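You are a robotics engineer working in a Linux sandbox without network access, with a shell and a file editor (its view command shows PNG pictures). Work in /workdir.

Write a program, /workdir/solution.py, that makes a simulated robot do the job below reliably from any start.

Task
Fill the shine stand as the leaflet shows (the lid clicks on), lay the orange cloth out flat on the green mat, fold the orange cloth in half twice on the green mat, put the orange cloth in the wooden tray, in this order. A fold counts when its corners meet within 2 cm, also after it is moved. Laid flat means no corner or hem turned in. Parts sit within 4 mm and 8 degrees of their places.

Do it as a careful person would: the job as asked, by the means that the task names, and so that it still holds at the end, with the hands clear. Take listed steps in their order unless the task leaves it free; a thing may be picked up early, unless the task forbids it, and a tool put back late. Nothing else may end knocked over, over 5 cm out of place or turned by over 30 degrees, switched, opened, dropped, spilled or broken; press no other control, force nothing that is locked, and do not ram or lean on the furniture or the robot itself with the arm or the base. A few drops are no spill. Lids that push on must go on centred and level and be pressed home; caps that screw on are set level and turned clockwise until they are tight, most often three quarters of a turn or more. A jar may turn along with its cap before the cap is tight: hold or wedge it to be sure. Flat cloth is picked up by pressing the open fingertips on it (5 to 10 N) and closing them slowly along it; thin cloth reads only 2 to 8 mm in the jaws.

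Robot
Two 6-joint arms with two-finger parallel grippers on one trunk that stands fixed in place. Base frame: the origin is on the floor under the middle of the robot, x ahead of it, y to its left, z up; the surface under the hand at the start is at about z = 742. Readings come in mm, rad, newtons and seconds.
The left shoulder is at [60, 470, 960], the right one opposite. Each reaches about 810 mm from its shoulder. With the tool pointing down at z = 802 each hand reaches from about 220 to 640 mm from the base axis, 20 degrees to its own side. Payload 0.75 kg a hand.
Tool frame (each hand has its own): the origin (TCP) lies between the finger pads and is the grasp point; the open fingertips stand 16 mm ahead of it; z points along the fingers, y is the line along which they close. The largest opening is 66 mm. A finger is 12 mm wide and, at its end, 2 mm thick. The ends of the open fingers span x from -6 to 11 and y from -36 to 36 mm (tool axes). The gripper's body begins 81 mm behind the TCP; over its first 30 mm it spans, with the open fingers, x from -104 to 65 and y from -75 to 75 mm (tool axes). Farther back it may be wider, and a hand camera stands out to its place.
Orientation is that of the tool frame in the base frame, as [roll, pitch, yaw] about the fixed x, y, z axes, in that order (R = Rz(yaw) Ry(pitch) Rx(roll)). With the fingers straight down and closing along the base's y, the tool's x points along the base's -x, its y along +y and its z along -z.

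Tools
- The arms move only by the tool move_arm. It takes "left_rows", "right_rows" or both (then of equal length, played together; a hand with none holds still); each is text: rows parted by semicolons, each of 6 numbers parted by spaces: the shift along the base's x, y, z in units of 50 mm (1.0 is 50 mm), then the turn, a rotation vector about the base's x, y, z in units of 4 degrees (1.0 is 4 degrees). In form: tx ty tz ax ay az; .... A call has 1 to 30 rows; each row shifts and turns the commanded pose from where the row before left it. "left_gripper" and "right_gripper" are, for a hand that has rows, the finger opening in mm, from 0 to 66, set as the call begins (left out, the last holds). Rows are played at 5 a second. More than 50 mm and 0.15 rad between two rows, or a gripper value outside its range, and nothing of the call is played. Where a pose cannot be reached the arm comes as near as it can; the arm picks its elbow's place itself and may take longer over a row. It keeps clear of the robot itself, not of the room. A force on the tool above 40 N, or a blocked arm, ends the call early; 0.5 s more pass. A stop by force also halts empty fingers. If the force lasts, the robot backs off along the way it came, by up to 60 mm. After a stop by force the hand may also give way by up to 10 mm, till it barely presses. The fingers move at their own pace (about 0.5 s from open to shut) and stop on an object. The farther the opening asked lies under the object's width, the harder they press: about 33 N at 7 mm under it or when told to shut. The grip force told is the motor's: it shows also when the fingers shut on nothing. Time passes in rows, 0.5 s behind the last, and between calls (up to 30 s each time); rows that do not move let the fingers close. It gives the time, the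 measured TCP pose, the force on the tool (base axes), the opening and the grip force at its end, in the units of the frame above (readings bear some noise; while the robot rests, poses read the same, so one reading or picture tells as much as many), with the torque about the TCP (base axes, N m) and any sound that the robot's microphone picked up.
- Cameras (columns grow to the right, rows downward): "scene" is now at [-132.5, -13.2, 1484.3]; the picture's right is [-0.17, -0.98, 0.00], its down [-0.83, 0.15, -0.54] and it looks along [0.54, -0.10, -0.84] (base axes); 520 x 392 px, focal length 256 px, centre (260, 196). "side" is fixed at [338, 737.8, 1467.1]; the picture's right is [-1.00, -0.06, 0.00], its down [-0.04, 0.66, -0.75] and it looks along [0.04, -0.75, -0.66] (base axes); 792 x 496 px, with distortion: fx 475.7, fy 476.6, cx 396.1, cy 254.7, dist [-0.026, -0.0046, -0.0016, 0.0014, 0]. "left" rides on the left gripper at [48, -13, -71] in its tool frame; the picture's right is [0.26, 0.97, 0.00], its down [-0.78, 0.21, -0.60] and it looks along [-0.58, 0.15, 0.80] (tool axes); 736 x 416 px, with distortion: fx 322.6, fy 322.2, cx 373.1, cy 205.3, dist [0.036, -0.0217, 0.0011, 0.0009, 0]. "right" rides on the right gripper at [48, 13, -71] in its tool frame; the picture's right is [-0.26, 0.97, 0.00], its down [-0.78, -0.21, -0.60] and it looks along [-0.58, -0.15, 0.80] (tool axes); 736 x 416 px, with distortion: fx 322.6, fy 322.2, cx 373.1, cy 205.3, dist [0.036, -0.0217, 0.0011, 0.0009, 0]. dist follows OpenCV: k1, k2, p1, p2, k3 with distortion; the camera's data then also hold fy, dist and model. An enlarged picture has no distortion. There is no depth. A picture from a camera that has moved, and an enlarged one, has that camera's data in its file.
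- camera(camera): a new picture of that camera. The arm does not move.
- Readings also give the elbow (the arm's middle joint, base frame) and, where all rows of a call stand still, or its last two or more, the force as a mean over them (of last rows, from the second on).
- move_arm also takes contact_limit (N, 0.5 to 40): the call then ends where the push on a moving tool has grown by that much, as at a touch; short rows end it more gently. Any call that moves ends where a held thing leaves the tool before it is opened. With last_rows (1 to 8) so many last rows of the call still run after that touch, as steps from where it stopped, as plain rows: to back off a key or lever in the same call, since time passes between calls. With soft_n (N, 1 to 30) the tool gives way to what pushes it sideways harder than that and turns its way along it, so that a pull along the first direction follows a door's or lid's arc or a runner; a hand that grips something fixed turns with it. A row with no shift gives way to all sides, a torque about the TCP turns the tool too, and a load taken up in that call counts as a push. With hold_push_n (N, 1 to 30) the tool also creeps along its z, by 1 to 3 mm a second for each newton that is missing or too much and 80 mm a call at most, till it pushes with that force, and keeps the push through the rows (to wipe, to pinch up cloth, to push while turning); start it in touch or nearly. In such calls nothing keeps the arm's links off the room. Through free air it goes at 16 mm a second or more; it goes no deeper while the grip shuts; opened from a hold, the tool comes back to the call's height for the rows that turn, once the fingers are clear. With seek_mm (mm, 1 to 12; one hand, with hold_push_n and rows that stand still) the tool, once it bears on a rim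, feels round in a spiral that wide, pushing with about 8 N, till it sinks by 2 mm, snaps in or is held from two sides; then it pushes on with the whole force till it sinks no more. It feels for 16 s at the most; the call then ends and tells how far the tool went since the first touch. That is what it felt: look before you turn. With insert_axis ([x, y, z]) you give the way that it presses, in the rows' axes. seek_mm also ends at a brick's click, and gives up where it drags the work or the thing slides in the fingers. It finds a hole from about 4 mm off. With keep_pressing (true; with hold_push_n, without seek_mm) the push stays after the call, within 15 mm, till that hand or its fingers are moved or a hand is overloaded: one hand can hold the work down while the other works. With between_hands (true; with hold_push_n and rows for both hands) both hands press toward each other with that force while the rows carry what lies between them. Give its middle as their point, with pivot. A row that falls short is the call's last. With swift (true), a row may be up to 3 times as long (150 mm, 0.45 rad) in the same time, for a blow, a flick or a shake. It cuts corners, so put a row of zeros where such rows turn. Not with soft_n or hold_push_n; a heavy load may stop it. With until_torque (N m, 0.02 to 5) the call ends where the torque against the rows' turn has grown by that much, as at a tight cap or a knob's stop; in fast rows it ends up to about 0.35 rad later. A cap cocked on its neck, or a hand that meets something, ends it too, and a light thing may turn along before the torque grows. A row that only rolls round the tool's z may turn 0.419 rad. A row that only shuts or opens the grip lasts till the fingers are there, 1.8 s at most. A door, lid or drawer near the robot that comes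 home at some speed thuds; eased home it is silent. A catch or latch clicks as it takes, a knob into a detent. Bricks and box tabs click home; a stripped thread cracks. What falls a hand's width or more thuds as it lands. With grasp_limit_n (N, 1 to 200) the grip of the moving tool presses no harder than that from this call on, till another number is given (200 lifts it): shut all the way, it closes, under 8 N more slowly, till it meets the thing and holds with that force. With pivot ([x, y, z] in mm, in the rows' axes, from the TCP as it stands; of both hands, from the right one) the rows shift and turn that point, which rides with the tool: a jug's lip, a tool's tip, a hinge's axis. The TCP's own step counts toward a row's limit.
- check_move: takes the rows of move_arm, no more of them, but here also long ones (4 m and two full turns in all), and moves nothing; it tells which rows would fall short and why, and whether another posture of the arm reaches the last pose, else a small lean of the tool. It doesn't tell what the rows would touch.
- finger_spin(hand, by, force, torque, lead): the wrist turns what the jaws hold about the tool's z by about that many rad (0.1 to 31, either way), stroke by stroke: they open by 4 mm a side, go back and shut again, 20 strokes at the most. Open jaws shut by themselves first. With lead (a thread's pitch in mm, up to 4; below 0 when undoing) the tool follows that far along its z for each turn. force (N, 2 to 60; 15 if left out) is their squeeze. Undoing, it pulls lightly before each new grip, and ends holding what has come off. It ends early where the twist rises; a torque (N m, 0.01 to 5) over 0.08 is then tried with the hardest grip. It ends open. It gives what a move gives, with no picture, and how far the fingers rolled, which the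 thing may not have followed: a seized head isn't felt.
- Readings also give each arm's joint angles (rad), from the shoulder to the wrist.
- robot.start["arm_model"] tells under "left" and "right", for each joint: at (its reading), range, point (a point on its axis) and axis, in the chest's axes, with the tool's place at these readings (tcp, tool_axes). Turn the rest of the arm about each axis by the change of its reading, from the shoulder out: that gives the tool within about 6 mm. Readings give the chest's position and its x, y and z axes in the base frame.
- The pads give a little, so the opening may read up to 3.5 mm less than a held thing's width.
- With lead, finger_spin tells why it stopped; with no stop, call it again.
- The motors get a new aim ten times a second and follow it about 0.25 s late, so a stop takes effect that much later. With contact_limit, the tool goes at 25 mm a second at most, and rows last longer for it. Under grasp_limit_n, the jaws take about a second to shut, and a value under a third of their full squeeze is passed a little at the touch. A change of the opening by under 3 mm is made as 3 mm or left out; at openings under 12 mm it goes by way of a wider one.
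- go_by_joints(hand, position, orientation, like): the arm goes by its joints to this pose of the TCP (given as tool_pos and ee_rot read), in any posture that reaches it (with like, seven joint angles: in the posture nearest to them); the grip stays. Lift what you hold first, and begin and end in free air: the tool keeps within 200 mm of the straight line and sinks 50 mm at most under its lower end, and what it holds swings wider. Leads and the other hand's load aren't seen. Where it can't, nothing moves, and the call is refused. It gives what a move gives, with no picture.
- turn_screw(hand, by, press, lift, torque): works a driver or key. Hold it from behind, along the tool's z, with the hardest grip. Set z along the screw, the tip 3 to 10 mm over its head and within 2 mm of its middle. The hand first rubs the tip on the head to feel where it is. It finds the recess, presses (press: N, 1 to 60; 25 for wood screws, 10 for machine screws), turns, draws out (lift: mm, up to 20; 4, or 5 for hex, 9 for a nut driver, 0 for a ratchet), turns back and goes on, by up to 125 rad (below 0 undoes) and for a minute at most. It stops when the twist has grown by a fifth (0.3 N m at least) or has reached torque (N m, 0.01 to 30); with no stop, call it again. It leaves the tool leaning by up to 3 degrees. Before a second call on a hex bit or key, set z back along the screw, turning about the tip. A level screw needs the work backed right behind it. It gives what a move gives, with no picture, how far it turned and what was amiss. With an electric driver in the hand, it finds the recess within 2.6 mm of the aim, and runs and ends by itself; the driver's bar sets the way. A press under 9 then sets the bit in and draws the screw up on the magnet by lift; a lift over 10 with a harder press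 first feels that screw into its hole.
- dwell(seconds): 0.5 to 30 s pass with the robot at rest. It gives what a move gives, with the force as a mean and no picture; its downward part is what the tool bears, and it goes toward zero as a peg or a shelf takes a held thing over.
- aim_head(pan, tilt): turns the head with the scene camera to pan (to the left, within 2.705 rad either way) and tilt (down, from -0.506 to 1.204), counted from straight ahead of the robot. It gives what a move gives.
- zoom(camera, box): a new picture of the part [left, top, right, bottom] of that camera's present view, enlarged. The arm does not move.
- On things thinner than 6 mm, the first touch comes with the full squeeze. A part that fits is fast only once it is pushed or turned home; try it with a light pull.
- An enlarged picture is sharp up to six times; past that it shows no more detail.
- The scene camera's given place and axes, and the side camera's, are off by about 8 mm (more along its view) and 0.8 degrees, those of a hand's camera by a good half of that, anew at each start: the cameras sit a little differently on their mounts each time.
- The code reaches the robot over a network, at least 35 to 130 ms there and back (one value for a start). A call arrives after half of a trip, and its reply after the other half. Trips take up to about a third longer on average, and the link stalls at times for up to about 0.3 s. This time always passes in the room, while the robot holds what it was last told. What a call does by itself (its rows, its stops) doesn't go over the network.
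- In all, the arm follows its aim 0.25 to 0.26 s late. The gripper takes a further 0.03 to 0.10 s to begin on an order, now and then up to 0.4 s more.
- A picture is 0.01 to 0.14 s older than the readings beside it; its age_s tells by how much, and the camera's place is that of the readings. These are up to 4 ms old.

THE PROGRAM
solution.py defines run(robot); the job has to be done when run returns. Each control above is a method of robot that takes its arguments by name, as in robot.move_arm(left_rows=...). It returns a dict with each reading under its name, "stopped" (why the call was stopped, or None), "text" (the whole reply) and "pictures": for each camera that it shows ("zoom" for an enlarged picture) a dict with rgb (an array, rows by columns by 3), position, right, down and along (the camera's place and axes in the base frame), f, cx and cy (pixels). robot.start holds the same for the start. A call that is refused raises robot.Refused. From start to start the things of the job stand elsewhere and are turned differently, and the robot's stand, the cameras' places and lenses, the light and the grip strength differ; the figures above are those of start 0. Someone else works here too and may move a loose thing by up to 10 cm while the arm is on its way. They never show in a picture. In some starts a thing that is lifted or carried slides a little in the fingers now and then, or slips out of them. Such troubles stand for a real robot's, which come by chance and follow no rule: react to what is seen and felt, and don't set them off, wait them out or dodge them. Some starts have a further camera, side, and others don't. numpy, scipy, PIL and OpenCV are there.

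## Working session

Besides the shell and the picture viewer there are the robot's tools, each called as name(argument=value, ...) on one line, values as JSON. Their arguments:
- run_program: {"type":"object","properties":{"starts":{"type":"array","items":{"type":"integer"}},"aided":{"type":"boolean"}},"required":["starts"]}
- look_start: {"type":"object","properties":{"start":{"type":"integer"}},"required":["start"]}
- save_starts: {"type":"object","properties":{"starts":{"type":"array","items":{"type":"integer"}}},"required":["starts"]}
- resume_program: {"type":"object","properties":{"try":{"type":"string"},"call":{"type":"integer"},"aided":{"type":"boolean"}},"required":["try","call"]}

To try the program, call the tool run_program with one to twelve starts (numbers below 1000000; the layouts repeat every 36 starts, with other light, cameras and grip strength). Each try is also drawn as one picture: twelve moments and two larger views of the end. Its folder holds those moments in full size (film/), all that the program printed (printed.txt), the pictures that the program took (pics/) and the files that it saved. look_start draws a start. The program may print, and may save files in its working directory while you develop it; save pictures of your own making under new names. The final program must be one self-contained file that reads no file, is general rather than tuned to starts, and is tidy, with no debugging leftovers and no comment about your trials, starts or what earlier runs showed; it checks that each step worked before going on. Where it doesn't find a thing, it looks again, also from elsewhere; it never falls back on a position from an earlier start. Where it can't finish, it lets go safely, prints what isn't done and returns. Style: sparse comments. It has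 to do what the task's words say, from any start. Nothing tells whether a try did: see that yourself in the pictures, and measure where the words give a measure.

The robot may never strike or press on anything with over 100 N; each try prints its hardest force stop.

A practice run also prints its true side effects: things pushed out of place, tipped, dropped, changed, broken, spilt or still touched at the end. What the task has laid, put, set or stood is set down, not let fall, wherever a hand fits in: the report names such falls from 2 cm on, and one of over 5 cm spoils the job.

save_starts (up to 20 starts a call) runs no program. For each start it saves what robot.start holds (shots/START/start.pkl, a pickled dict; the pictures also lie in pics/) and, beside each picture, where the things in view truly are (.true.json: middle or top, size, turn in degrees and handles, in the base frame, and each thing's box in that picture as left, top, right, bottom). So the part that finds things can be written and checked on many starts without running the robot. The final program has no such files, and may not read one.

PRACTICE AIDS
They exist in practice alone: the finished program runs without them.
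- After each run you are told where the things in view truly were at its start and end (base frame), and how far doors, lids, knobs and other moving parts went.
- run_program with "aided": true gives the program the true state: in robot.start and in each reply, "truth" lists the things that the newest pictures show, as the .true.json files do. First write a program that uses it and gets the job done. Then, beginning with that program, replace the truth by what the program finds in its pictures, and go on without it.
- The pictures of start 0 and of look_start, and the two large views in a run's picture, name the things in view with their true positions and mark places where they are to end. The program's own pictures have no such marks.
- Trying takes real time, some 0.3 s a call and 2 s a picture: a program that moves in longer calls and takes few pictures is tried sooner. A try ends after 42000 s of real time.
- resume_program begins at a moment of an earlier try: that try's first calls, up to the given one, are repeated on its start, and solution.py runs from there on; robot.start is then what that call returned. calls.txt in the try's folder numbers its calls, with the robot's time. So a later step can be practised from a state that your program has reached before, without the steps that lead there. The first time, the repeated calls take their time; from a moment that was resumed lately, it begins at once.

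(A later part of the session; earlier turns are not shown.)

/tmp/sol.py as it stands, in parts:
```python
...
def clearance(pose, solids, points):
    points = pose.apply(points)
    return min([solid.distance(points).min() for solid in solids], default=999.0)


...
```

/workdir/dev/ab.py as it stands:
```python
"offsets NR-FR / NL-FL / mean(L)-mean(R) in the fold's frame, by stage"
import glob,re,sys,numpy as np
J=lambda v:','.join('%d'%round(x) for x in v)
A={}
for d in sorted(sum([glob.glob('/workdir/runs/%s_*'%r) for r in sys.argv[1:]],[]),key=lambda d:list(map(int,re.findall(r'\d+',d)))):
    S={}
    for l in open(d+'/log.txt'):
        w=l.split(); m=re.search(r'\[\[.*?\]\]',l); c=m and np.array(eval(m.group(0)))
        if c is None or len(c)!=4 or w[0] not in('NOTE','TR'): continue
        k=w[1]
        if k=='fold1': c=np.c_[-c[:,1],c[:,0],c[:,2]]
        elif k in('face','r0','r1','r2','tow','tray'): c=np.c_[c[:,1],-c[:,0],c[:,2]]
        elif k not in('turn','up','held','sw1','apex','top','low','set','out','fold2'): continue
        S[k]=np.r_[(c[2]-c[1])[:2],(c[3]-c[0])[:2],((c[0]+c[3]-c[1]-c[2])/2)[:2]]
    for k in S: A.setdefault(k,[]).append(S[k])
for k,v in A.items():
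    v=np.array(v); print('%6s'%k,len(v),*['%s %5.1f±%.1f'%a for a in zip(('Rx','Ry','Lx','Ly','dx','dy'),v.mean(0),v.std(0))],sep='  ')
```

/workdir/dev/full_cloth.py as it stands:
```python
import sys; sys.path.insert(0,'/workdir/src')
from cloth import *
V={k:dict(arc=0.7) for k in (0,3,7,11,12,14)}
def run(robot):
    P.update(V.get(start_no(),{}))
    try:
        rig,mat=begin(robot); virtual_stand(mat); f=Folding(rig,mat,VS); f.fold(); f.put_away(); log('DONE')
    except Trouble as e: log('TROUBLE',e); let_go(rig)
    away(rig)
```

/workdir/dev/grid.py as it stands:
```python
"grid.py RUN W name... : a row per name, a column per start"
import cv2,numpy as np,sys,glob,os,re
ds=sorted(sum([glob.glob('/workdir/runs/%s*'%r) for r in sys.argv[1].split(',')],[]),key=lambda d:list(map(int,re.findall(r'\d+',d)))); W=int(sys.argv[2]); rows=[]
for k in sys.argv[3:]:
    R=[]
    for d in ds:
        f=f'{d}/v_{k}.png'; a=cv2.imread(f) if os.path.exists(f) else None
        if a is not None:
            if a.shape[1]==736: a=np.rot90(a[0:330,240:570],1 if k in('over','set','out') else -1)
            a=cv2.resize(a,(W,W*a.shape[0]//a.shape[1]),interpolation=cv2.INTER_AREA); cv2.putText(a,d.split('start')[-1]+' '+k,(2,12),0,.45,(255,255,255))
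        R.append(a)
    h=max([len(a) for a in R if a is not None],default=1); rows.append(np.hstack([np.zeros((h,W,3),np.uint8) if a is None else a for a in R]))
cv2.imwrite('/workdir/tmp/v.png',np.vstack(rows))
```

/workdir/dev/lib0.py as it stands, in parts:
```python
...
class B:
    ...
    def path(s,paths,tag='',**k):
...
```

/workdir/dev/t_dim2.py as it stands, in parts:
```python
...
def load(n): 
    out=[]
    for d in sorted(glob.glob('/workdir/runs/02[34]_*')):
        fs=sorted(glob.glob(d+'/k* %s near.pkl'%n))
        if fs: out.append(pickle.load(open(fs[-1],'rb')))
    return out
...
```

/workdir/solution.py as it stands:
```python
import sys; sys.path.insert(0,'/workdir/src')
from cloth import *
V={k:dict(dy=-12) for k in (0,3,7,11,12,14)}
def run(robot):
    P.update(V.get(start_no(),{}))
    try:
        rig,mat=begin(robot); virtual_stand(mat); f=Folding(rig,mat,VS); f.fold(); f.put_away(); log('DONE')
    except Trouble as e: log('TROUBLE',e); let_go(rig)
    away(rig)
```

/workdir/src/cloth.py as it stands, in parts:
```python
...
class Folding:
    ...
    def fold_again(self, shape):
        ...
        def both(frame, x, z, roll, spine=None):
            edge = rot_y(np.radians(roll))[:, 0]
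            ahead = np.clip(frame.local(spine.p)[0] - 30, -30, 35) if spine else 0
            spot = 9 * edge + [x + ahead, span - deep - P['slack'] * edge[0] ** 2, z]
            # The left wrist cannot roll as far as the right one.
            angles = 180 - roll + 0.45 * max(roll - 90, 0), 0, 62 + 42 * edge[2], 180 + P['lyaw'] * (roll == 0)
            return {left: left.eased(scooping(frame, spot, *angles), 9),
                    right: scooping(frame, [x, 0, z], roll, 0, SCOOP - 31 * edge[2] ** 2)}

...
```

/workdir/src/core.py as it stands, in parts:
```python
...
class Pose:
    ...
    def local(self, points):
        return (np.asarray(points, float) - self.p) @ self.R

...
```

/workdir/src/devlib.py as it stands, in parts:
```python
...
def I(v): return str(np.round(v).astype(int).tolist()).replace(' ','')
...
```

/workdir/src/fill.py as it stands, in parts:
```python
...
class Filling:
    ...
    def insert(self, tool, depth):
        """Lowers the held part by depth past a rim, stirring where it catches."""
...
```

```bash
cd /workdir; sed -i 's/max(self.mat.p\[0\] - 255, 240)/max(self.mat.p[0] - 258, 255)/; s/Pose(\[524, mat.p\[1\] + 14, MAT_Z\])/Pose([524, mat.p[1] + 14 + 0.15 * (mat.p[0] - 495), MAT_Z])/' src/cloth.py; sed -i 's/y=my-74; f.crosswise=Pose(\[524,my+14,MAT_Z\])/y=my-74+.15*(mx-495); f.crosswise=Pose([524,y+88,MAT_Z])/; s/max(mx-40,455)+10/max(mx-43,470)+10/' dev/dry.py; cd tmp; python3 ../dev/dry.py "mx=[445,495,545],my=[-100,-200]" | grep -v "right singular 0...$"
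```

```text
MAT 445 -100
line  386  body -4
line  481  gap 8
MAT 445 -200
line  140  left j2 margin 0.02
line  380  right singular 0.20  right step 0.42
line  386  body -4
MAT 495 -100
line  386  body -4
MAT 495 -200
line  380  right singular 0.20  right step 0.41
line  386  body -4
MAT 545 -100
MAT 545 -200
line  380  right singular 0.20  right step 0.41
line  397  left j2 margin 0.00
line  398  left j2 margin 0.00
line  399  left j2 margin 0.00
```

```bash
cd /workdir; sed -i 's/max(self.mat.p\[0\] - 258, 255)/max(self.mat.p[0] - 260, 264)/; s/left.eased(scooping(frame, spot, \*angles), 9)/left.eased(scooping(frame, spot, *angles), 13)/' src/cloth.py; sed -i 's/max(mx-43,470)+10/max(mx-45,479)+10/' dev/dry.py; cd tmp; python3 ../dev/dry.py "mx=[445,495,545],my=[-100,-200]" | grep -v "right singular 0...$"; cd ..; cp dev/full_cloth.py solution.py
```

```text
MAT 445 -100
line  481  gap 8
MAT 445 -200
line  140  left j2 margin 0.02
line  380  right singular 0.20  right step 0.42
line  399  stand 19  solid 2 at [451,28,900] tool [-38,-76,-78] tip [427,-94,871]
MAT 495 -100
MAT 495 -200
line  380  right singular 0.20  right step 0.41
MAT 545 -100
MAT 545 -200
line  380  right singular 0.20  right step 0.41
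line  397  left j2 margin 0.02
line  398  left j2 margin 0.02
line  399  left j2 margin 0.02
```

run_program(starts=[0,1,2,5,7,8,10,12,16,17], aided=true)

```text
start 0: the program ran to its end; ended at 261 s after 175 calls; force stops 0; side effects: none; picture: runs/079_start0/film.png
truly, at the start (base frame, mm): small wax tin middle [300.0, 303.0, 754.0], turned -103.0 degrees; white lotion bottle middle [324.0, 372.0, 775.0], turned -62.0 degrees; red shine brush middle [318.0, 179.0, 755.0], turned 57.0 degrees; dauber middle [405.0, 330.0, 797.0], turned -90.0 degrees; blue tin lid middle [480.0, 353.0, 745.0], turned -23.0 degrees; orange cloth middle [514.0, -100.0, 753.0], its own corners [[633.0, -42.0, 745.0], [636.0, -200.0, 743.0], [414.0, -211.0, 743.0], [396.0, 55.0, 743.0]], 52% lying open; green mat top [495.0, -100.0, 742.0], turned -90.0 degrees; wooden tray top [465.0, -450.0, 745.0], turned -90.0 degrees; steel shank middle [355.0, 450.0, 762.0], turned 0.0 degrees
truly, at the end (base frame, mm): small wax tin middle [300.0, 303.0, 754.0], turned -103.0 degrees; white lotion bottle middle [324.0, 372.0, 775.0], turned -62.0 degrees; red shine brush middle [319.0, 179.0, 755.0], turned 57.0 degrees; dauber middle [405.0, 330.0, 797.0], turned -90.0 degrees; blue tin lid middle [480.0, 353.0, 745.0], turned -23.0 degrees; orange cloth middle [460.0, -441.0, 750.0], its own corners [[548.0, -372.0, 754.0], [545.0, -372.0, 746.0], [551.0, -374.0, 746.0], [536.0, -372.0, 751.0]], 26% lying open; wooden tray top [465.0, -450.0, 745.0], turned -90.0 degrees; steel shank middle [355.0, 450.0, 762.0], turned 0.0 degrees; cork filler middle [460.0, 450.0, 762.0], turned 0.0 degrees; wooden tray middle [465.0, -450.0, 753.0], turned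 -90.0 degrees

start 1: the program ran to its end; ended at 243 s after 161 calls; force stops 0; side effects: none; picture: runs/079_start1/film.png
truly, at the start (base frame, mm): small wax tin middle [241.0, 160.0, 754.0], turned 138.0 degrees; white lotion bottle middle [260.0, 334.0, 775.0], turned 57.0 degrees; red shine brush middle [347.0, 161.0, 756.0], turned 128.0 degrees; dauber middle [355.0, 330.0, 797.0], turned -90.0 degrees; blue tin lid middle [252.0, 263.0, 745.0], turned 96.0 degrees; orange cloth middle [457.0, -59.0, 753.0], its own corners [[545.0, 43.0, 744.0], [607.0, -102.0, 743.0], [417.0, -199.0, 743.0], [280.0, 29.0, 743.0]], 52% lying open; green mat top [445.0, -100.0, 742.0], turned -90.0 degrees; wooden tray top [415.0, -450.0, 745.0], turned -90.0 degrees; cork filler middle [410.0, 450.0, 762.0], turned 0.0 degrees; steel shank middle [305.0, 450.0, 762.0], turned 0.0 degrees; dark heel lift middle [410.0, 541.0, 763.0], turned -90.0 degrees; steel toe plate middle [516.0, 538.0, 761.0], turned -90.0 degrees; pale heel lift middle [305.0, 541.0, 763.0], turned -90.0 degrees; pale heel lift middle [410.0, 636.0, 763.0], turned -90.0 degrees; ribbed top piece middle [515.0, 636.0, 763.0], turned -90.0 degrees; dark heel lift middle [305.0, 636.0, 763.0], turned -90.0 degrees
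truly, at the end (base frame, mm): small wax tin middle [241.0, 160.0, 754.0], turned 138.0 degrees; white lotion bottle middle [260.0, 334.0, 775.0], turned 57.0 degrees; red shine brush middle [347.0, 161.0, 756.0], turned 128.0 degrees; dauber middle [355.0, 330.0, 797.0], turned -90.0 degrees; blue tin lid middle [252.0, 263.0, 745.0], turned 96.0 degrees; orange cloth middle [410.0, -447.0, 750.0], its own corners [[501.0, -377.0, 754.0], [491.0, -377.0, 746.0], [499.0, -378.0, 746.0], [489.0, -377.0, 752.0]], 26% lying open; green mat top [445.0, -100.0, 742.0], turned -90.0 degrees; wooden tray top [415.0, -450.0, 745.0], turned -90.0 degrees; steel shank middle [305.0, 450.0, 762.0], turned 0.0 degrees; pale heel lift middle [305.0, 541.0, 763.0], turned -90.0 degrees; cork filler middle [410.0, 450.0, 762.0], turned 0.0 degrees; dark heel lift middle [410.0, 541.0, 763.0], turned -90.0 degrees; wooden tray middle [415.0, -450.0, 753.0], turned -90.0 degrees; dark heel lift middle [305.0, 636.0, 763.0], turned -90.0 degrees; pale heel lift middle [410.0, 636.0, 763.0], turned -90.0 degrees; steel toe plate middle [516.0, 538.0, 761.0], turned -90.0 degrees

start 2: the program ran to its end; ended at 254 s after 174 calls; force stops 0; side effects: none; picture: runs/079_start2/film.png
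truly, at the start (base frame, mm): small wax tin middle [346.0, 220.0, 754.0], turned -91.0 degrees; white lotion bottle middle [277.0, 337.0, 775.0], turned 16.0 degrees; red shine brush middle [412.0, 205.0, 755.0], turned -93.0 degrees; dauber middle [405.0, 330.0, 797.0], turned -90.0 degrees; blue tin lid middle [487.0, 374.0, 745.0], turned 3.0 degrees; orange cloth middle [465.0, -57.0, 753.0], its own corners [[538.0, 55.0, 744.0], [622.0, -76.0, 743.0], [438.0, -206.0, 743.0], [276.0, 5.0, 743.0]], 52% lying open; green mat top [495.0, -100.0, 742.0], turned -90.0 degrees; wooden tray top [465.0, -450.0, 745.0], turned -90.0 degrees; steel shank middle [355.0, 450.0, 762.0], turned 0.0 degrees; cork filler middle [460.0, 450.0, 762.0], turned 0.0 degrees
truly, at the end (base frame, mm): small wax tin middle [346.0, 220.0, 754.0], turned -91.0 degrees; red shine brush middle [412.0, 205.0, 755.0], turned -93.0 degrees; dauber middle [405.0, 330.0, 797.0], turned -90.0 degrees; blue tin lid middle [487.0, 374.0, 745.0], turned 3.0 degrees; orange cloth middle [460.0, -444.0, 750.0], its own corners [[547.0, -369.0, 755.0], [541.0, -374.0, 746.0], [547.0, -374.0, 746.0], [536.0, -371.0, 752.0]], 26% lying open; green mat top [495.0, -100.0, 742.0], turned -90.0 degrees; wooden tray top [465.0, -450.0, 745.0], turned -90.0 degrees; steel shank middle [355.0, 450.0, 762.0], turned 0.0 degrees; cork filler middle [460.0, 450.0, 762.0], turned 0.0 degrees; dark heel lift middle [460.0, 541.0, 763.0], turned -90.0 degrees; wooden tray middle [465.0, -450.0, 753.0], turned -90.0 degrees; steel toe plate middle [566.0, 538.0, 761.0], turned -90.0 degrees

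start 5: the program ran to its end; ended at 256 s after 170 calls; force stops 0; side effects: none; picture: runs/079_start5/film.png
truly, at the start (base frame, mm): small wax tin middle [346.0, 110.0, 754.0], turned 154.0 degrees; white lotion bottle middle [350.0, 237.0, 775.0], turned -147.0 degrees; red shine brush middle [446.0, 107.0, 756.0], turned 115.0 degrees; dauber middle [455.0, 280.0, 797.0], turned -90.0 degrees; blue tin lid middle [590.0, 302.0, 745.0], turned -35.0 degrees; orange cloth middle [527.0, -128.0, 753.0], its own corners [[588.0, -11.0, 744.0], [685.0, -136.0, 743.0], [512.0, -275.0, 743.0], [336.0, -83.0, 743.0]], 51% lying open; green mat top [545.0, -150.0, 742.0], turned -90.0 degrees; wooden tray top [515.0, -500.0, 745.0], turned -90.0 degrees; steel shank middle [405.0, 400.0, 762.0], turned 0.0 degrees; cork filler middle [510.0, 400.0, 762.0], turned 0.0 degrees; pale heel lift middle [405.0, 491.0, 763.0], turned -90.0 degrees
truly, at the end (base frame, mm): small wax tin middle [346.0, 110.0, 754.0], turned 154.0 degrees; red shine brush middle [446.0, 107.0, 756.0], turned 115.0 degrees; dauber middle [455.0, 280.0, 797.0], turned -90.0 degrees; blue tin lid middle [590.0, 302.0, 745.0], turned -35.0 degrees; orange cloth middle [509.0, -492.0, 750.0], its own corners [[600.0, -420.0, 752.0], [593.0, -425.0, 746.0], [600.0, -428.0, 746.0], [590.0, -420.0, 751.0]], 25% lying open; green mat top [545.0, -150.0, 742.0], turned -90.0 degrees; wooden tray top [515.0, -500.0, 745.0], turned -90.0 degrees; pale heel lift middle [405.0, 491.0, 763.0], turned -90.0 degrees; steel shank middle [405.0, 400.0, 762.0], turned 0.0 degrees; dark heel lift middle [405.0, 586.0, 763.0], turned -90.0 degrees; dark heel lift middle [510.0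, 491.0, 763.0], turned -90.0 degrees; cork filler middle [510.0, 400.0, 762.0], turned 0.0 degrees; pale heel lift middle [510.0, 586.0, 763.0], turned -90.0 degrees; wooden tray middle [515.0, -500.0, 753.0], turned -90.0 degrees; steel toe plate middle [616.0, 488.0, 761.0], turned -90.0 degrees; ribbed top piece middle [615.0, 586.0, 763.0], turned -90.0 degrees

start 7: the program ran to its end; ended at 260 s after 172 calls; force stops 0; side effects: none; picture: runs/079_start7/film.png
truly, at the start (base frame, mm): small wax tin middle [250.0, 124.0, 754.0], turned -81.0 degrees; white lotion bottle middle [274.0, 306.0, 775.0], turned 52.0 degrees; red shine brush middle [348.0, 125.0, 755.0], turned 99.0 degrees; dauber middle [355.0, 280.0, 797.0], turned -90.0 degrees; blue tin lid middle [246.0, 223.0, 745.0], turned 100.0 degrees; orange cloth middle [448.0, -109.0, 753.0], its own corners [[516.0, 4.0, 744.0], [603.0, -128.0, 743.0], [424.0, -259.0, 743.0], [261.0, -54.0, 743.0]], 51% lying open; green mat top [445.0, -150.0, 742.0], turned -90.0 degrees; wooden tray top [415.0, -500.0, 745.0], turned -90.0 degrees; cork filler middle [410.0, 400.0, 762.0], turned 0.0 degrees; steel shank middle [305.0, 400.0, 762.0], turned 0.0 degrees; dark heel lift middle [410.0, 491.0, 763.0], turned -90.0 degrees; pale heel lift middle [305.0, 491.0, 763.0], turned -90.0 degrees; steel toe plate middle [516.0, 488.0, 761.0], turned -90.0 degrees; pale heel lift middle [410.0, 586.0, 763.0], turned -90.0 degrees; dark heel lift middle [305.0, 586.0, 763.0], turned -90.0 degrees
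truly, at the end (base frame, mm): white lotion bottle middle [274.0, 306.0, 775.0], turned 52.0 degrees; blue tin lid middle [246.0, 223.0, 745.0], turned 100.0 degrees; orange cloth middle [409.0, -493.0, 750.0], its own corners [[488.0, -412.0, 753.0], [491.0, -415.0, 746.0], [494.0, -416.0, 747.0], [478.0, -416.0, 751.0]], 27% lying open; green mat top [445.0, -150.0, 742.0], turned -90.0 degrees; wooden tray top [415.0, -500.0, 745.0], turned -90.0 degrees; steel shank middle [305.0, 400.0, 762.0], turned 0.0 degrees; dark heel lift middle [410.0, 491.0, 763.0], turned -90.0 degrees; wooden tray middle [415.0, -500.0, 753.0], turned -90.0 degrees; steel toe plate middle [516.0, 488.0, 761.0], turned -90.0 degrees

start 8: the program ran to its end; ended at 261 s after 166 calls; force stops 0; side effects: none; picture: runs/079_start8/film.png
truly, at the start (base frame, mm): small wax tin middle [295.0, 96.0, 754.0], turned 152.0 degrees; white lotion bottle middle [288.0, 283.0, 775.0], turned -95.0 degrees; red shine brush middle [386.0, 135.0, 755.0], turned 112.0 degrees; dauber middle [405.0, 230.0, 797.0], turned -90.0 degrees; blue tin lid middle [295.0, 210.0, 745.0], turned -87.0 degrees; orange cloth middle [543.0, -167.0, 753.0], its own corners [[643.0, -81.0, 744.0], [688.0, -232.0, 743.0], [471.0, -297.0, 743.0], [381.0, -54.0, 743.0]], 52% lying open; green mat top [495.0, -200.0, 742.0], turned -90.0 degrees; wooden tray top [465.0, -550.0, 745.0], turned -90.0 degrees; steel shank middle [355.0, 350.0, 762.0], turned 0.0 degrees; cork filler middle [460.0, 350.0, 762.0], turned 0.0 degrees; pale heel lift middle [355.0, 441.0, 763.0], turned -90.0 degrees
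truly, at the end (base frame, mm): small wax tin middle [295.0, 96.0, 754.0], turned 152.0 degrees; white lotion bottle middle [288.0, 283.0, 775.0], turned -95.0 degrees; red shine brush middle [386.0, 135.0, 755.0], turned 112.0 degrees; dauber middle [405.0, 230.0, 797.0], turned -90.0 degrees; blue tin lid middle [295.0, 210.0, 745.0], turned -87.0 degrees; orange cloth middle [460.0, -544.0, 750.0], its own corners [[550.0, -470.0, 752.0], [542.0, -475.0, 746.0], [548.0, -475.0, 747.0], [542.0, -473.0, 750.0]], 26% lying open; green mat top [495.0, -200.0, 742.0], turned -90.0 degrees; wooden tray top [465.0, -550.0, 745.0], turned -90.0 degrees; pale heel lift middle [355.0, 441.0, 763.0], turned -90.0 degrees; steel shank middle [355.0, 350.0, 762.0], turned 0.0 degrees; dark heel lift middle [460.0, 441.0, 763.0], turned -90.0 degrees; cork filler middle [460.0, 350.0, 762.0], turned 0.0 degrees; wooden tray middle [465.0, -550.0, 753.0], turned -90.0 degrees; steel toe plate middle [566.0, 438.0, 761.0], turned -90.0 degrees

start 10: the program ran to its end; ended at 270 s after 166 calls; force stops 0; side effects: none; picture: runs/079_start10/film.png
truly, at the start (base frame, mm): small wax tin middle [313.0, 166.0, 754.0], turned 143.0 degrees; white lotion bottle middle [367.0, 384.0, 775.0], turned 167.0 degrees; red shine brush middle [405.0, 229.0, 755.0], turned -80.0 degrees; dauber middle [405.0, 330.0, 797.0], turned -90.0 degrees; blue tin lid middle [320.0, 289.0, 745.0], turned -137.0 degrees; orange cloth middle [512.0, -76.0, 753.0], its own corners [[587.0, 34.0, 743.0], [668.0, -104.0, 743.0], [482.0, -224.0, 743.0], [328.0, -9.0, 745.0]], 52% lying open; green mat top [495.0, -100.0, 742.0], turned -90.0 degrees; wooden tray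 top [465.0, -450.0, 745.0], turned -90.0 degrees; steel shank middle [355.0, 450.0, 762.0], turned 0.0 degrees; cork filler middle [460.0, 450.0, 762.0], turned 0.0 degrees
truly, at the end (base frame, mm): small wax tin middle [313.0, 166.0, 754.0], turned 143.0 degrees; white lotion bottle middle [367.0, 384.0, 775.0], turned 167.0 degrees; red shine brush middle [405.0, 229.0, 755.0], turned -80.0 degrees; blue tin lid middle [320.0, 289.0, 745.0], turned -137.0 degrees; orange cloth middle [459.0, -442.0, 750.0], its own corners [[552.0, -372.0, 753.0], [542.0, -375.0, 746.0], [550.0, -378.0, 746.0], [541.0, -376.0, 751.0]], 25% lying open; green mat top [495.0, -100.0, 742.0], turned -90.0 degrees; wooden tray top [465.0, -450.0, 745.0], turned -90.0 degrees; steel shank middle [355.0, 450.0, 762.0], turned 0.0 degrees; pale heel lift middle [355.0, 541.0, 763.0], turned -90.0 degrees; cork filler middle [460.0, 450.0, 762.0], turned 0.0 degrees; dark heel lift middle [460.0, 541.0, 763.0], turned -90.0 degrees; wooden tray middle [465.0, -450.0, 753.0], turned -90.0 degrees; pale heel lift middle [460.0, 636.0, 763.0], turned -90.0 degrees; steel toe plate middle [566.0, 538.0, 761.0], turned -90.0 degrees; ribbed top piece middle [565.0, 636.0, 763.0], turned -90.0 degrees

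start 12: the program ran to its end; ended at 260 s after 169 calls; force stops 0; side effects: none; picture: runs/079_start12/film.png
truly, at the start (base frame, mm): small wax tin middle [349.0, 92.0, 754.0], turned -71.0 degrees; white lotion bottle middle [372.0, 274.0, 775.0], turned 178.0 degrees; red shine brush middle [445.0, 120.0, 755.0], turned -109.0 degrees; dauber middle [455.0, 230.0, 797.0], turned -90.0 degrees; blue tin lid middle [451.0, 293.0, 745.0], turned 69.0 degrees; orange cloth middle [505.0, -187.0, 753.0], its own corners [[593.0, -87.0, 744.0], [657.0, -232.0, 743.0], [455.0, -328.0, 743.0], [330.0, -96.0, 743.0]], 52% lying open; green mat top [545.0, -200.0, 742.0], turned -90.0 degrees; wooden tray top [515.0, -550.0, 745.0], turned -90.0 degrees; wooden tray middle [515.0, -550.0, 753.0], turned -90.0 degrees; steel shank middle [405.0, 350.0, 762.0], turned 0.0 degrees
truly, at the end (base frame, mm): small wax tin middle [350.0, 91.0, 754.0], turned -69.0 degrees; white lotion bottle middle [372.0, 274.0, 775.0], turned 178.0 degrees; red shine brush middle [451.0, 123.0, 755.0], turned -107.0 degrees; dauber middle [455.0, 230.0, 797.0], turned -90.0 degrees; blue tin lid middle [451.0, 293.0, 745.0], turned 69.0 degrees; orange cloth middle [506.0, -540.0, 750.0], its own corners [[595.0, -466.0, 753.0], [579.0, -468.0, 746.0], [592.0, -470.0, 746.0], [587.0, -468.0, 751.0]], 26% lying open; green mat top [545.0, -200.0, 742.0], turned -90.0 degrees; wooden tray top [515.0, -550.0, 745.0], turned -90.0 degrees; pale heel lift middle [405.0, 441.0, 763.0], turned -90.0 degrees; dark heel lift middle [405.0, 536.0, 763.0], turned -90.0 degrees; steel shank middle [405.0, 350.0, 762.0], turned 0.0 degrees; dark heel lift middle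 [510.0, 441.0, 763.0], turned -90.0 degrees; pale heel lift middle [510.0, 536.0, 763.0], turned -90.0 degrees; wooden tray middle [515.0, -550.0, 753.0], turned -90.0 degrees; cork filler middle [510.0, 350.0, 762.0], turned 0.0 degrees; steel toe plate middle [616.0, 438.0, 761.0], turned -90.0 degrees

start 16: the program ran to its end; ended at 258 s after 164 calls; force stops 0; side effects: none; picture: runs/079_start16/film.png
truly, at the start (base frame, mm): small wax tin middle [370.0, 123.0, 754.0], turned -35.0 degrees; white lotion bottle middle [333.0, 210.0, 775.0], turned 98.0 degrees; red shine brush middle [458.0, 164.0, 755.0], turned -83.0 degrees; dauber middle [455.0, 280.0, 797.0], turned -90.0 degrees; blue tin lid middle [340.0, 331.0, 745.0], turned -174.0 degrees; orange cloth middle [585.0, -178.0, 753.0], its own corners [[694.0, -101.0, 744.0], [722.0, -257.0, 743.0], [508.0, -303.0, 743.0], [433.0, -51.0, 743.0]], 52% lying open; green mat top [545.0, -150.0, 742.0], turned -90.0 degrees; wooden tray top [515.0, -500.0, 745.0], turned -90.0 degrees; steel shank middle [405.0, 400.0, 762.0], turned 0.0 degrees; cork filler middle [510.0, 400.0, 762.0], turned 0.0 degrees
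truly, at the end (base frame, mm): small wax tin middle [370.0, 123.0, 754.0], turned -35.0 degrees; white lotion bottle middle [333.0, 210.0, 775.0], turned 98.0 degrees; red shine brush middle [458.0, 164.0, 755.0], turned -83.0 degrees; dauber middle [455.0, 280.0, 797.0], turned -90.0 degrees; blue tin lid middle [340.0, 331.0, 745.0], turned -174.0 degrees; orange cloth middle [506.0, -493.0, 750.0], its own corners [[598.0, -425.0, 753.0], [587.0, -426.0, 746.0], [596.0, -428.0, 746.0], [590.0, -428.0, 751.0]], 25% lying open; green mat top [545.0, -150.0, 742.0], turned -90.0 degrees; wooden tray top [515.0, -500.0, 745.0], turned -90.0 degrees; pale heel lift middle [405.0, 491.0, 763.0], turned -90.0 degrees; dark heel lift middle [405.0, 586.0, 763.0], turned -90.0 degrees; dark heel lift middle [510.0, 491.0, 763.0], turned -90.0 degrees; cork filler middle [510.0, 400.0, 762.0], turned 0.0 degrees; pale heel lift middle [510.0, 586.0, 763.0], turned -90.0 degrees; wooden tray middle [515.0, -500.0, 753.0], turned -90.0 degrees; steel toe plate middle [616.0, 488.0, 761.0], turned -90.0 degrees; ribbed top piece middle [615.0, 586.0, 763.0], turned -90.0 degrees

start 17: the program ran to its end; ended at 256 s after 166 calls; force stops 0; side effects: none; picture: runs/079_start17/film.png
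truly, at the start (base frame, mm): small wax tin middle [301.0, 134.0, 756.0], turned 109.0 degrees; white lotion bottle middle [296.0, 389.0, 775.0], turned -10.0 degrees; red shine brush middle [397.0, 216.0, 755.0], turned 93.0 degrees; dauber middle [405.0, 330.0, 797.0], turned -90.0 degrees; blue tin lid middle [315.0, 254.0, 745.0], turned 102.0 degrees; orange cloth middle [494.0, -130.0, 753.0], its own corners [[604.0, -54.0, 744.0], [631.0, -209.0, 743.0], [413.0, -253.0, 743.0], [347.0, 1.0, 743.0]], 52% lying open; green mat top [495.0, -100.0, 742.0], turned -90.0 degrees; wooden tray top [465.0, -450.0, 745.0], turned -90.0 degrees; steel shank middle [355.0, 450.0, 762.0], turned 0.0 degrees; cork filler middle [460.0, 450.0, 762.0], turned 0.0 degrees; wooden tray middle [465.0, -450.0, 753.0], turned -90.0 degrees; pale heel lift middle [355.0, 541.0, 763.0], turned -90.0 degrees; dark heel lift middle [460.0, 541.0, 763.0], turned -90.0 degrees
truly, at the end (base frame, mm): white lotion bottle middle [296.0, 389.0, 775.0], turned -10.0 degrees; red shine brush middle [397.0, 216.0, 755.0], turned 93.0 degrees; dauber middle [405.0, 330.0, 797.0], turned -90.0 degrees; blue tin lid middle [315.0, 254.0, 745.0], turned 102.0 degrees; orange cloth middle [461.0, -441.0, 750.0], its own corners [[552.0, -372.0, 752.0], [545.0, -374.0, 746.0], [551.0, -374.0, 747.0], [543.0, -377.0, 750.0]], 25% lying open; green mat top [495.0, -100.0, 742.0], turned -90.0 degrees; wooden tray top [465.0, -450.0, 745.0], turned -90.0 degrees; steel shank middle [355.0, 450.0, 762.0], turned 0.0 degrees; cork filler middle [460.0, 450.0, 762.0], turned 0.0 degrees; wooden tray middle [465.0, -450.0, 753.0], turned -90.0 degrees
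```

```bash
cd /workdir; python3 dev/rep.py 079; python3 dev/ab.py 079; python3 dev/grid.py 079 190 apex lowh lowl lowr fold2 face tray
```

```text
0:  z2 e205  0.99  z2 e208  0.99  F1 9 (0,-6,1|-2,-9,0)  turn 6,-1  up 3,5 S143[-6,3,0]  held [24,17] 4,5 2.3  drift [-17,-7] [[11,168],[16,162]]  F2 15 (3,2|-7,4|-1,-3|-2,10)  jaw 6.2  END 16 dy 10,2,6  !DONE  stand -1
1:  z2 e179  0.98  z2 e182  0.98  F1 8 (5,-5,2|-2,-6,0)  turn 4,6  up 4,7 S141[-10,8,0]  held [25,19] 2,7 2.5  drift [-18,-6] [[12,165],[14,158]]  F2 15 (2,-2|-5,5|-2,-4|-3,3)  jaw 3.2  END 13 dy 8,3,6  !DONE  stand -1
2:  z2 e202  0.99  z2 e206  1.0  F1 9 (2,-8,2|0,-6,2)  turn 9,3  up 7,4 S143[-11,4,0]  held [27,28] 6,5 2.5  drift [-18,-6] [[7,169],[8,163]]  F2 16 (5,1|-6,2|-1,-3|-3,6)  jaw 3.6  END 13 dy 8,1,7  !DONE  stand 9
5:  z1 e204  0.99  z1 e204  1.0  F1 9 (5,-2,2|-3,-8,0)  turn 2,5  up 1,7 S141[-12,8,0]  held [27,22] -2,7 2.6  drift [-18,-6] [[12,167],[13,161]]  F2 14 (1,-2|-7,5|-2,-4|-1,4)  jaw 3.6  END 14 dy 5,-4,3  !DONE  stand 13
7:  z2 e179  0.99  z2 e185  0.99  F1 11 (6,-8,2|4,-7,1)  turn 9,5  up 8,5 S141[-10,6,0]  held [27,21] 6,8 2.3  drift [-21,-6] [[-4,166],[6,164]]  F2 21 (1,-2|-16,-7|-8,-7|-8,5)  jaw 9.1  END 16 dy 13,4,6  !DONE  stand -1
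8:  z2 e205  0.99  z2 e208  1.0  F1 8 (0,-8,1|-2,-7,0)  turn 8,-1  up 7,-1 S137[-11,9,0]  held [26,17] 5,5 2.4  drift [-16,-4] [[6,170],[11,168]]  F2 17 (-2,-2|-7,3|-1,-3|-8,1)  jaw 3.3  END 11 dy 2,-4,4  !DONE  stand 8
10:  z2 e202  0.99  z2 e206  1.0  F1 9 (2,-4,2|-4,-7,0)  turn 4,4  up 4,5 S141[-11,8,0]  held [27,19] 3,7 2.3  drift [-18,-7] [[12,167],[14,159]]  F2 16 (0,-2|-6,7|-1,-3|-5,6)  jaw 3.4  END 13 dy 5,-4,2  !DONE  stand 4
12:  z3 e206  0.99  z2 e214  0.99  F1 7 (4,-5,2|-5,-4,0)  turn 5,5  up 1,5 S141[-10,5,0]  held [25,18] 0,5 2.4  drift [-18,-8] [[13,166],[13,164]]  F2 17 (-2,-3|-1,11|-1,-3|-5,2)  jaw 3.2  END 18 dy 1,-5,1  !DONE  stand 16
16:  z2 e202  0.99  z1 e212  1.0  F1 8 (4,-4,2|-2,-7,0)  turn 5,4  up 3,5 S138[-13,9,0]  held [21,16] 3,4 2.6  drift [-21,-7] [[10,169],[12,162]]  F2 14 (-1,0|-4,8|0,-2|-6,3)  jaw 3.4  END 13 dy 4,-3,3  !DONE  stand 12
17:  z2 e200  0.99  z2 e206  1.0  F1 9 (0,-7,2|-1,-8,1)  turn 8,0  up 7,1 S139[-13,8,0]  held [22,17] 5,5 2.3  drift [-21,-4] [[3,171],[8,168]]  F2 16 (-1,-1|-8,3|0,-3|-10,5)  jaw 3.5  END 10 dy 5,-3,5  !DONE  stand 0
 fold1  10  Rx   7.5±1.1  Ry  -2.1±2.5  Lx   6.1±1.9  Ly   3.0±2.6  dx -294.7±1.0  dy  -2.4±4.5
  turn  10  Rx   7.4±1.0  Ry  -3.1±3.0  Lx   6.0±2.3  Ly   3.0±2.5  dx -292.8±1.2  dy  11.2±4.3
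    up  10  Rx   7.1±0.9  Ry  -2.8±3.3  Lx   4.5±2.5  Ly   4.3±2.4  dx -296.5±0.8  dy   5.8±4.7
  held  10  Rx   6.3±1.8  Ry  -4.5±4.0  Lx   3.0±2.4  Ly   6.3±1.4  dx -285.9±1.7  dy  31.7±4.4
   sw1  10  Rx   6.7±1.6  Ry  -3.8±3.6  Lx   5.8±2.3  Ly   4.2±1.9  dx -277.2±2.7  dy  21.6±3.3
  apex  10  Rx   6.9±1.2  Ry  -3.3±3.6  Lx   6.4±1.6  Ly   4.1±1.7  dx -235.2±2.5  dy  -3.8±2.8
   low  10  Rx   5.8±2.2  Ry  -4.9±3.6  Lx  -6.6±2.6  Ly   0.0±1.8  dx   8.1±1.6  dy  23.2±2.5
   set  10  Rx   5.3±2.3  Ry  -6.3±3.6  Lx  -7.8±2.9  Ly   0.8±1.5  dx   2.5±2.6  dy  15.2±4.0
   out  10  Rx   5.0±2.2  Ry  -7.6±3.6  Lx  -5.7±2.2  Ly   5.6±1.7  dx   1.9±3.4  dy   1.4±3.5
 fold2  10  Rx   5.0±2.2  Ry  -7.6±3.6  Lx  -5.7±2.2  Ly   5.6±1.7  dx   1.9±3.4  dy   1.4±3.5
  face  10  Rx   5.8±1.5  Ry  -7.8±3.1  Lx  -6.5±2.5  Ly   5.6±1.4  dx   2.6±3.2  dy   2.2±4.1
    r0  10  Rx   6.1±1.4  Ry  -7.4±3.4  Lx  -6.6±2.4  Ly   5.3±1.5  dx   2.5±2.9  dy   2.5±4.5
    r1  10  Rx   6.0±1.3  Ry  -7.5±3.4  Lx  -6.5±2.4  Ly   5.2±1.4  dx   2.5±3.0  dy   2.5±4.5
    r2  10  Rx   6.0±1.3  Ry  -7.6±3.2  Lx  -6.6±2.4  Ly   5.4±1.5  dx   2.4±2.8  dy   2.3±4.3
   tow  10  Rx  -0.7±0.6  Ry  -8.0±2.5  Lx  -1.3±1.0  Ly   9.3±1.4  dx   0.8±1.3  dy   1.9±4.1
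  tray  10  Rx  -1.4±1.1  Ry  -7.2±2.5  Lx  -2.3±1.7  Ly   9.9±1.5  dx   2.1±2.0  dy   1.1±4.0
```

View /workdir/tmp/v.png

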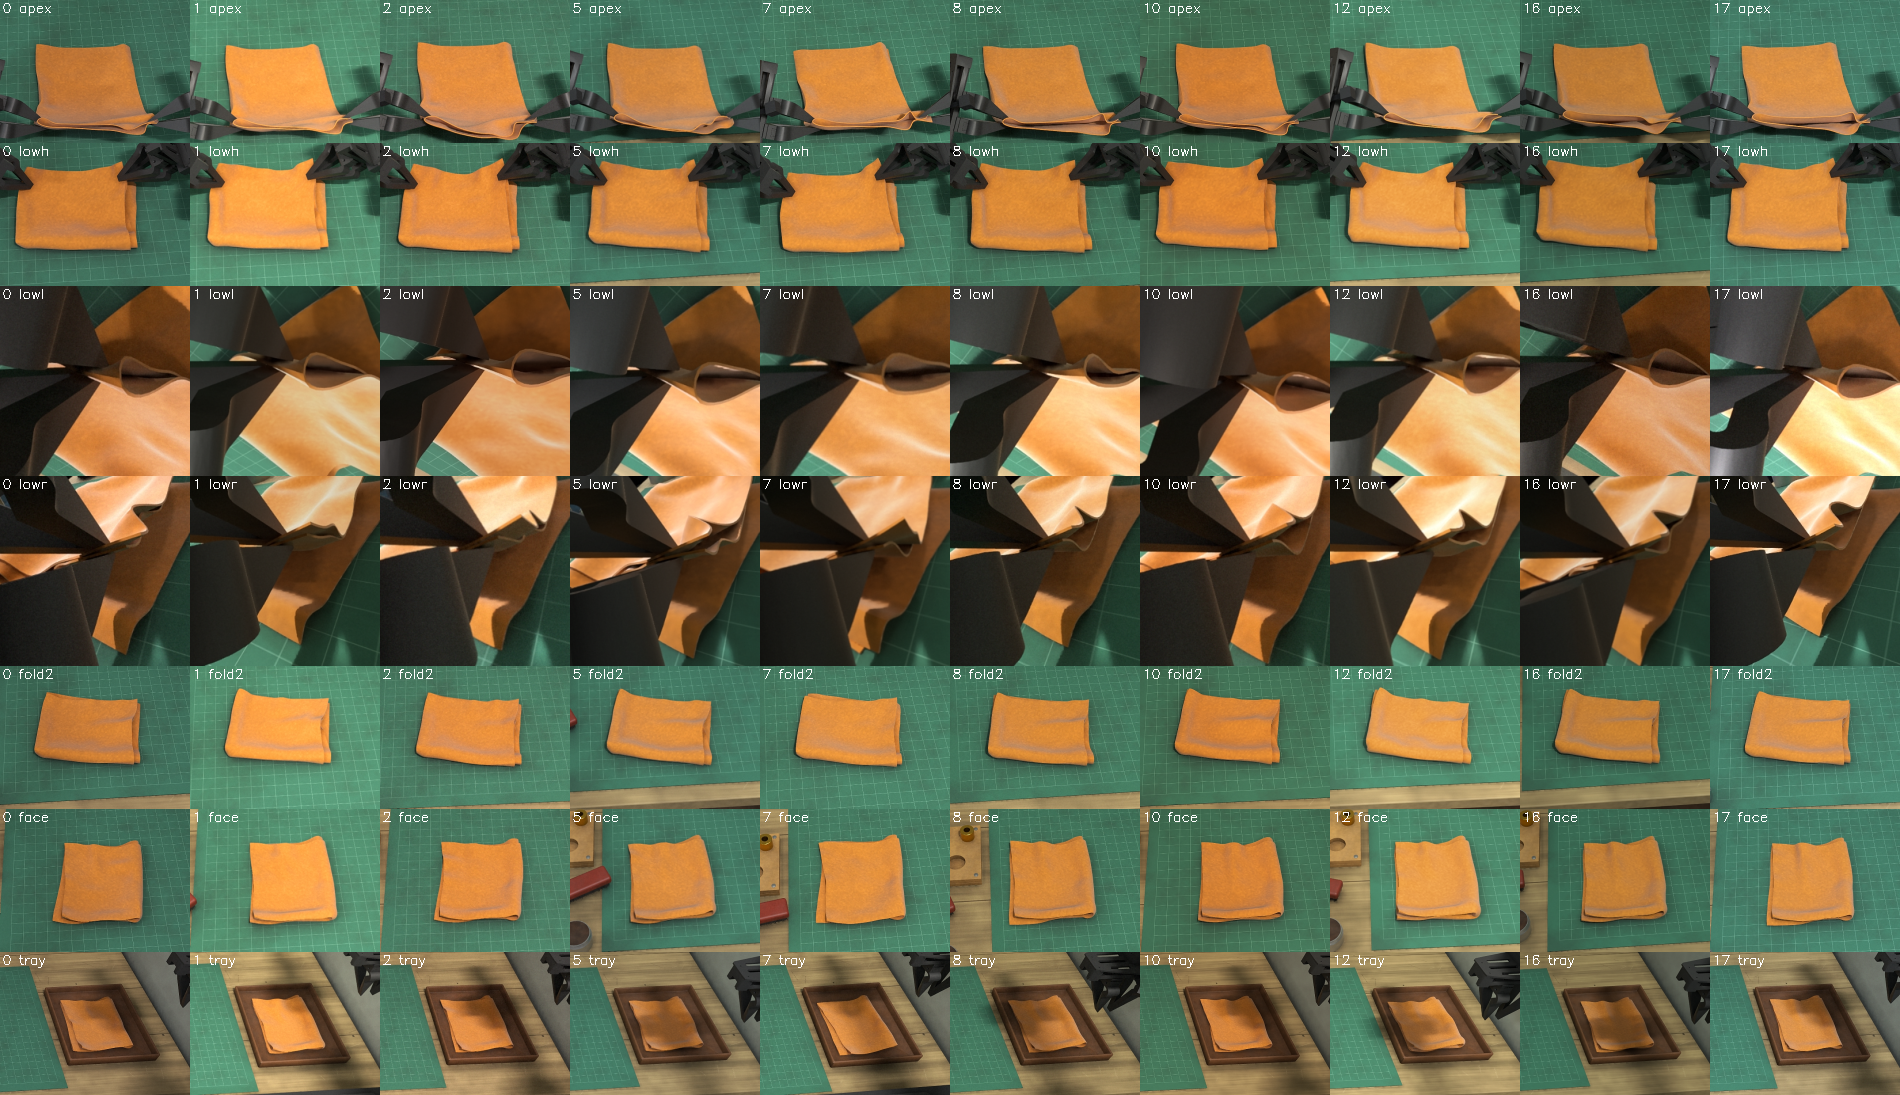

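```bash
cd /workdir; cp src/cloth.py dev/cloth_079.py; for s in 0 1 2 7 8 12 17; do echo "== $s: " $(grep "close\|NOTE\|TR " runs/079_start$s/log.txt | awk '{if($2=="close") printf "[%s:%s] ",$3,$NF; else printf "%s ",$2}'); done; cd tmp; cat > sp2.py <<'E'
import sys,glob,pickle; sys.path.insert(0,'/workdir/src')
from cloth import *
for d in sorted(sum([glob.glob('/workdir/runs/%s_*'%r) for r in sys.argv[1:]],[])):
    L=lambda n:pickle.load(open(sorted(glob.glob(d+'/k* %s.pkl'%n))[-1],'rb'))
    v,mat,goal,c=L('apex'); t=L('turn')[3]
    print(d[14:],I(mat.p[:2]),'goal',I(mat.local(goal.p)[:2]),'yaw',round(np.degrees(goal.yaw),1),'turn',I(mat.local(t)[:,:2]))
E
python3 sp2.py 079
```

```text
== 0:  flat0 flat lay1 fold1 turn l0 l1 l2 t0 up t1 t2 t3 held held sw1 apex [110:-1] drift low [114:2] [115:9] [116:8] set out fold2 face r0 r1 r2 tow tray
== 1:  flat0 flat lay1 fold1 turn l0 l1 l2 t0 up t1 t2 t3 held held sw1 apex [103:-1] drift low [107:2] [108:6] [109:1] set out fold2 face r0 [143:116] r1 r2 tow tray
== 2:  flat0 flat lay1 fold1 turn l0 l1 l2 t0 up t1 t2 t3 held held sw1 apex [112:9] drift low [116:14] [118:19] set out fold2 face r0 r1 r2 tow tray
== 7:  flat0 flat lay1 fold1 [60:13] [61:13] [62:16] turn [77:20] l0 l1 l2 t0 up t1 t2 t3 held held sw1 apex [109:-1] drift low [113:4] [114:5] [115:1] set out fold2 face r0 r1 r2 tow tray
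== 8:  flat0 flat lay1 fold1 turn l0 l1 l2 t0 up t1 t2 t3 held held sw1 apex [107:8] drift low [111:9] [112:12] [113:12] set out fold2 face r0 r1 r2 tow tray
== 12:  flat0 flat lay1 fold1 turn l0 l1 l2 t0 up t1 t2 t3 held held sw1 apex [108:16] drift low [112:19] [114:20] set out fold2 face r0 r1 r2 tow tray
== 17:  flat0 flat lay1 fold1 turn l0 l1 l2 t0 up t1 t2 t3 held held sw1 apex [104:-0] drift low [108:3] [109:4] [110:4] set out fold2 face r0 r1 r2 tow tray
079_start0 [500,-97] goal [-9,-42] yaw -0.6 turn [[-131,-64],[160,-72],[169,-76],[-125,-65]]
079_start1 [443,-100] goal [47,-44] yaw 0.5 turn [[-71,-77],[222,-79],[229,-82],[-67,-71]]
079_start10 [492,-104] goal [-2,-42] yaw -1.0 turn [[-121,-69],[171,-70],[179,-73],[-117,-65]]
079_start12 [543,-202] goal [-33,-45] yaw -2.3 turn [[-171,-65],[120,-69],[126,-78],[-166,-60]]
079_start16 [546,-142] goal [-31,-30] yaw -1.4 turn [[-174,-56],[119,-68],[125,-73],[-169,-52]]
079_start17 [485,-100] goal [10,-37] yaw -0.6 turn [[-113,-70],[180,-75],[188,-77],[-105,-70]]
079_start2 [493,-104] goal [4,-49] yaw -1.7 turn [[-122,-67],[172,-78],[179,-78],[-113,-64]]
079_start5 [545,-150] goal [-34,-39] yaw -2.8 turn [[-174,-57],[117,-70],[124,-75],[-172,-52]]
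079_start7 [444,-144] goal [49,-41] yaw 1.2 turn [[-76,-75],[214,-89],[223,-86],[-67,-70]]
079_start8 [504,-195] goal [-15,-40] yaw -1.0 turn [[-132,-66],[161,-77],[168,-80],[-124,-67]]
```

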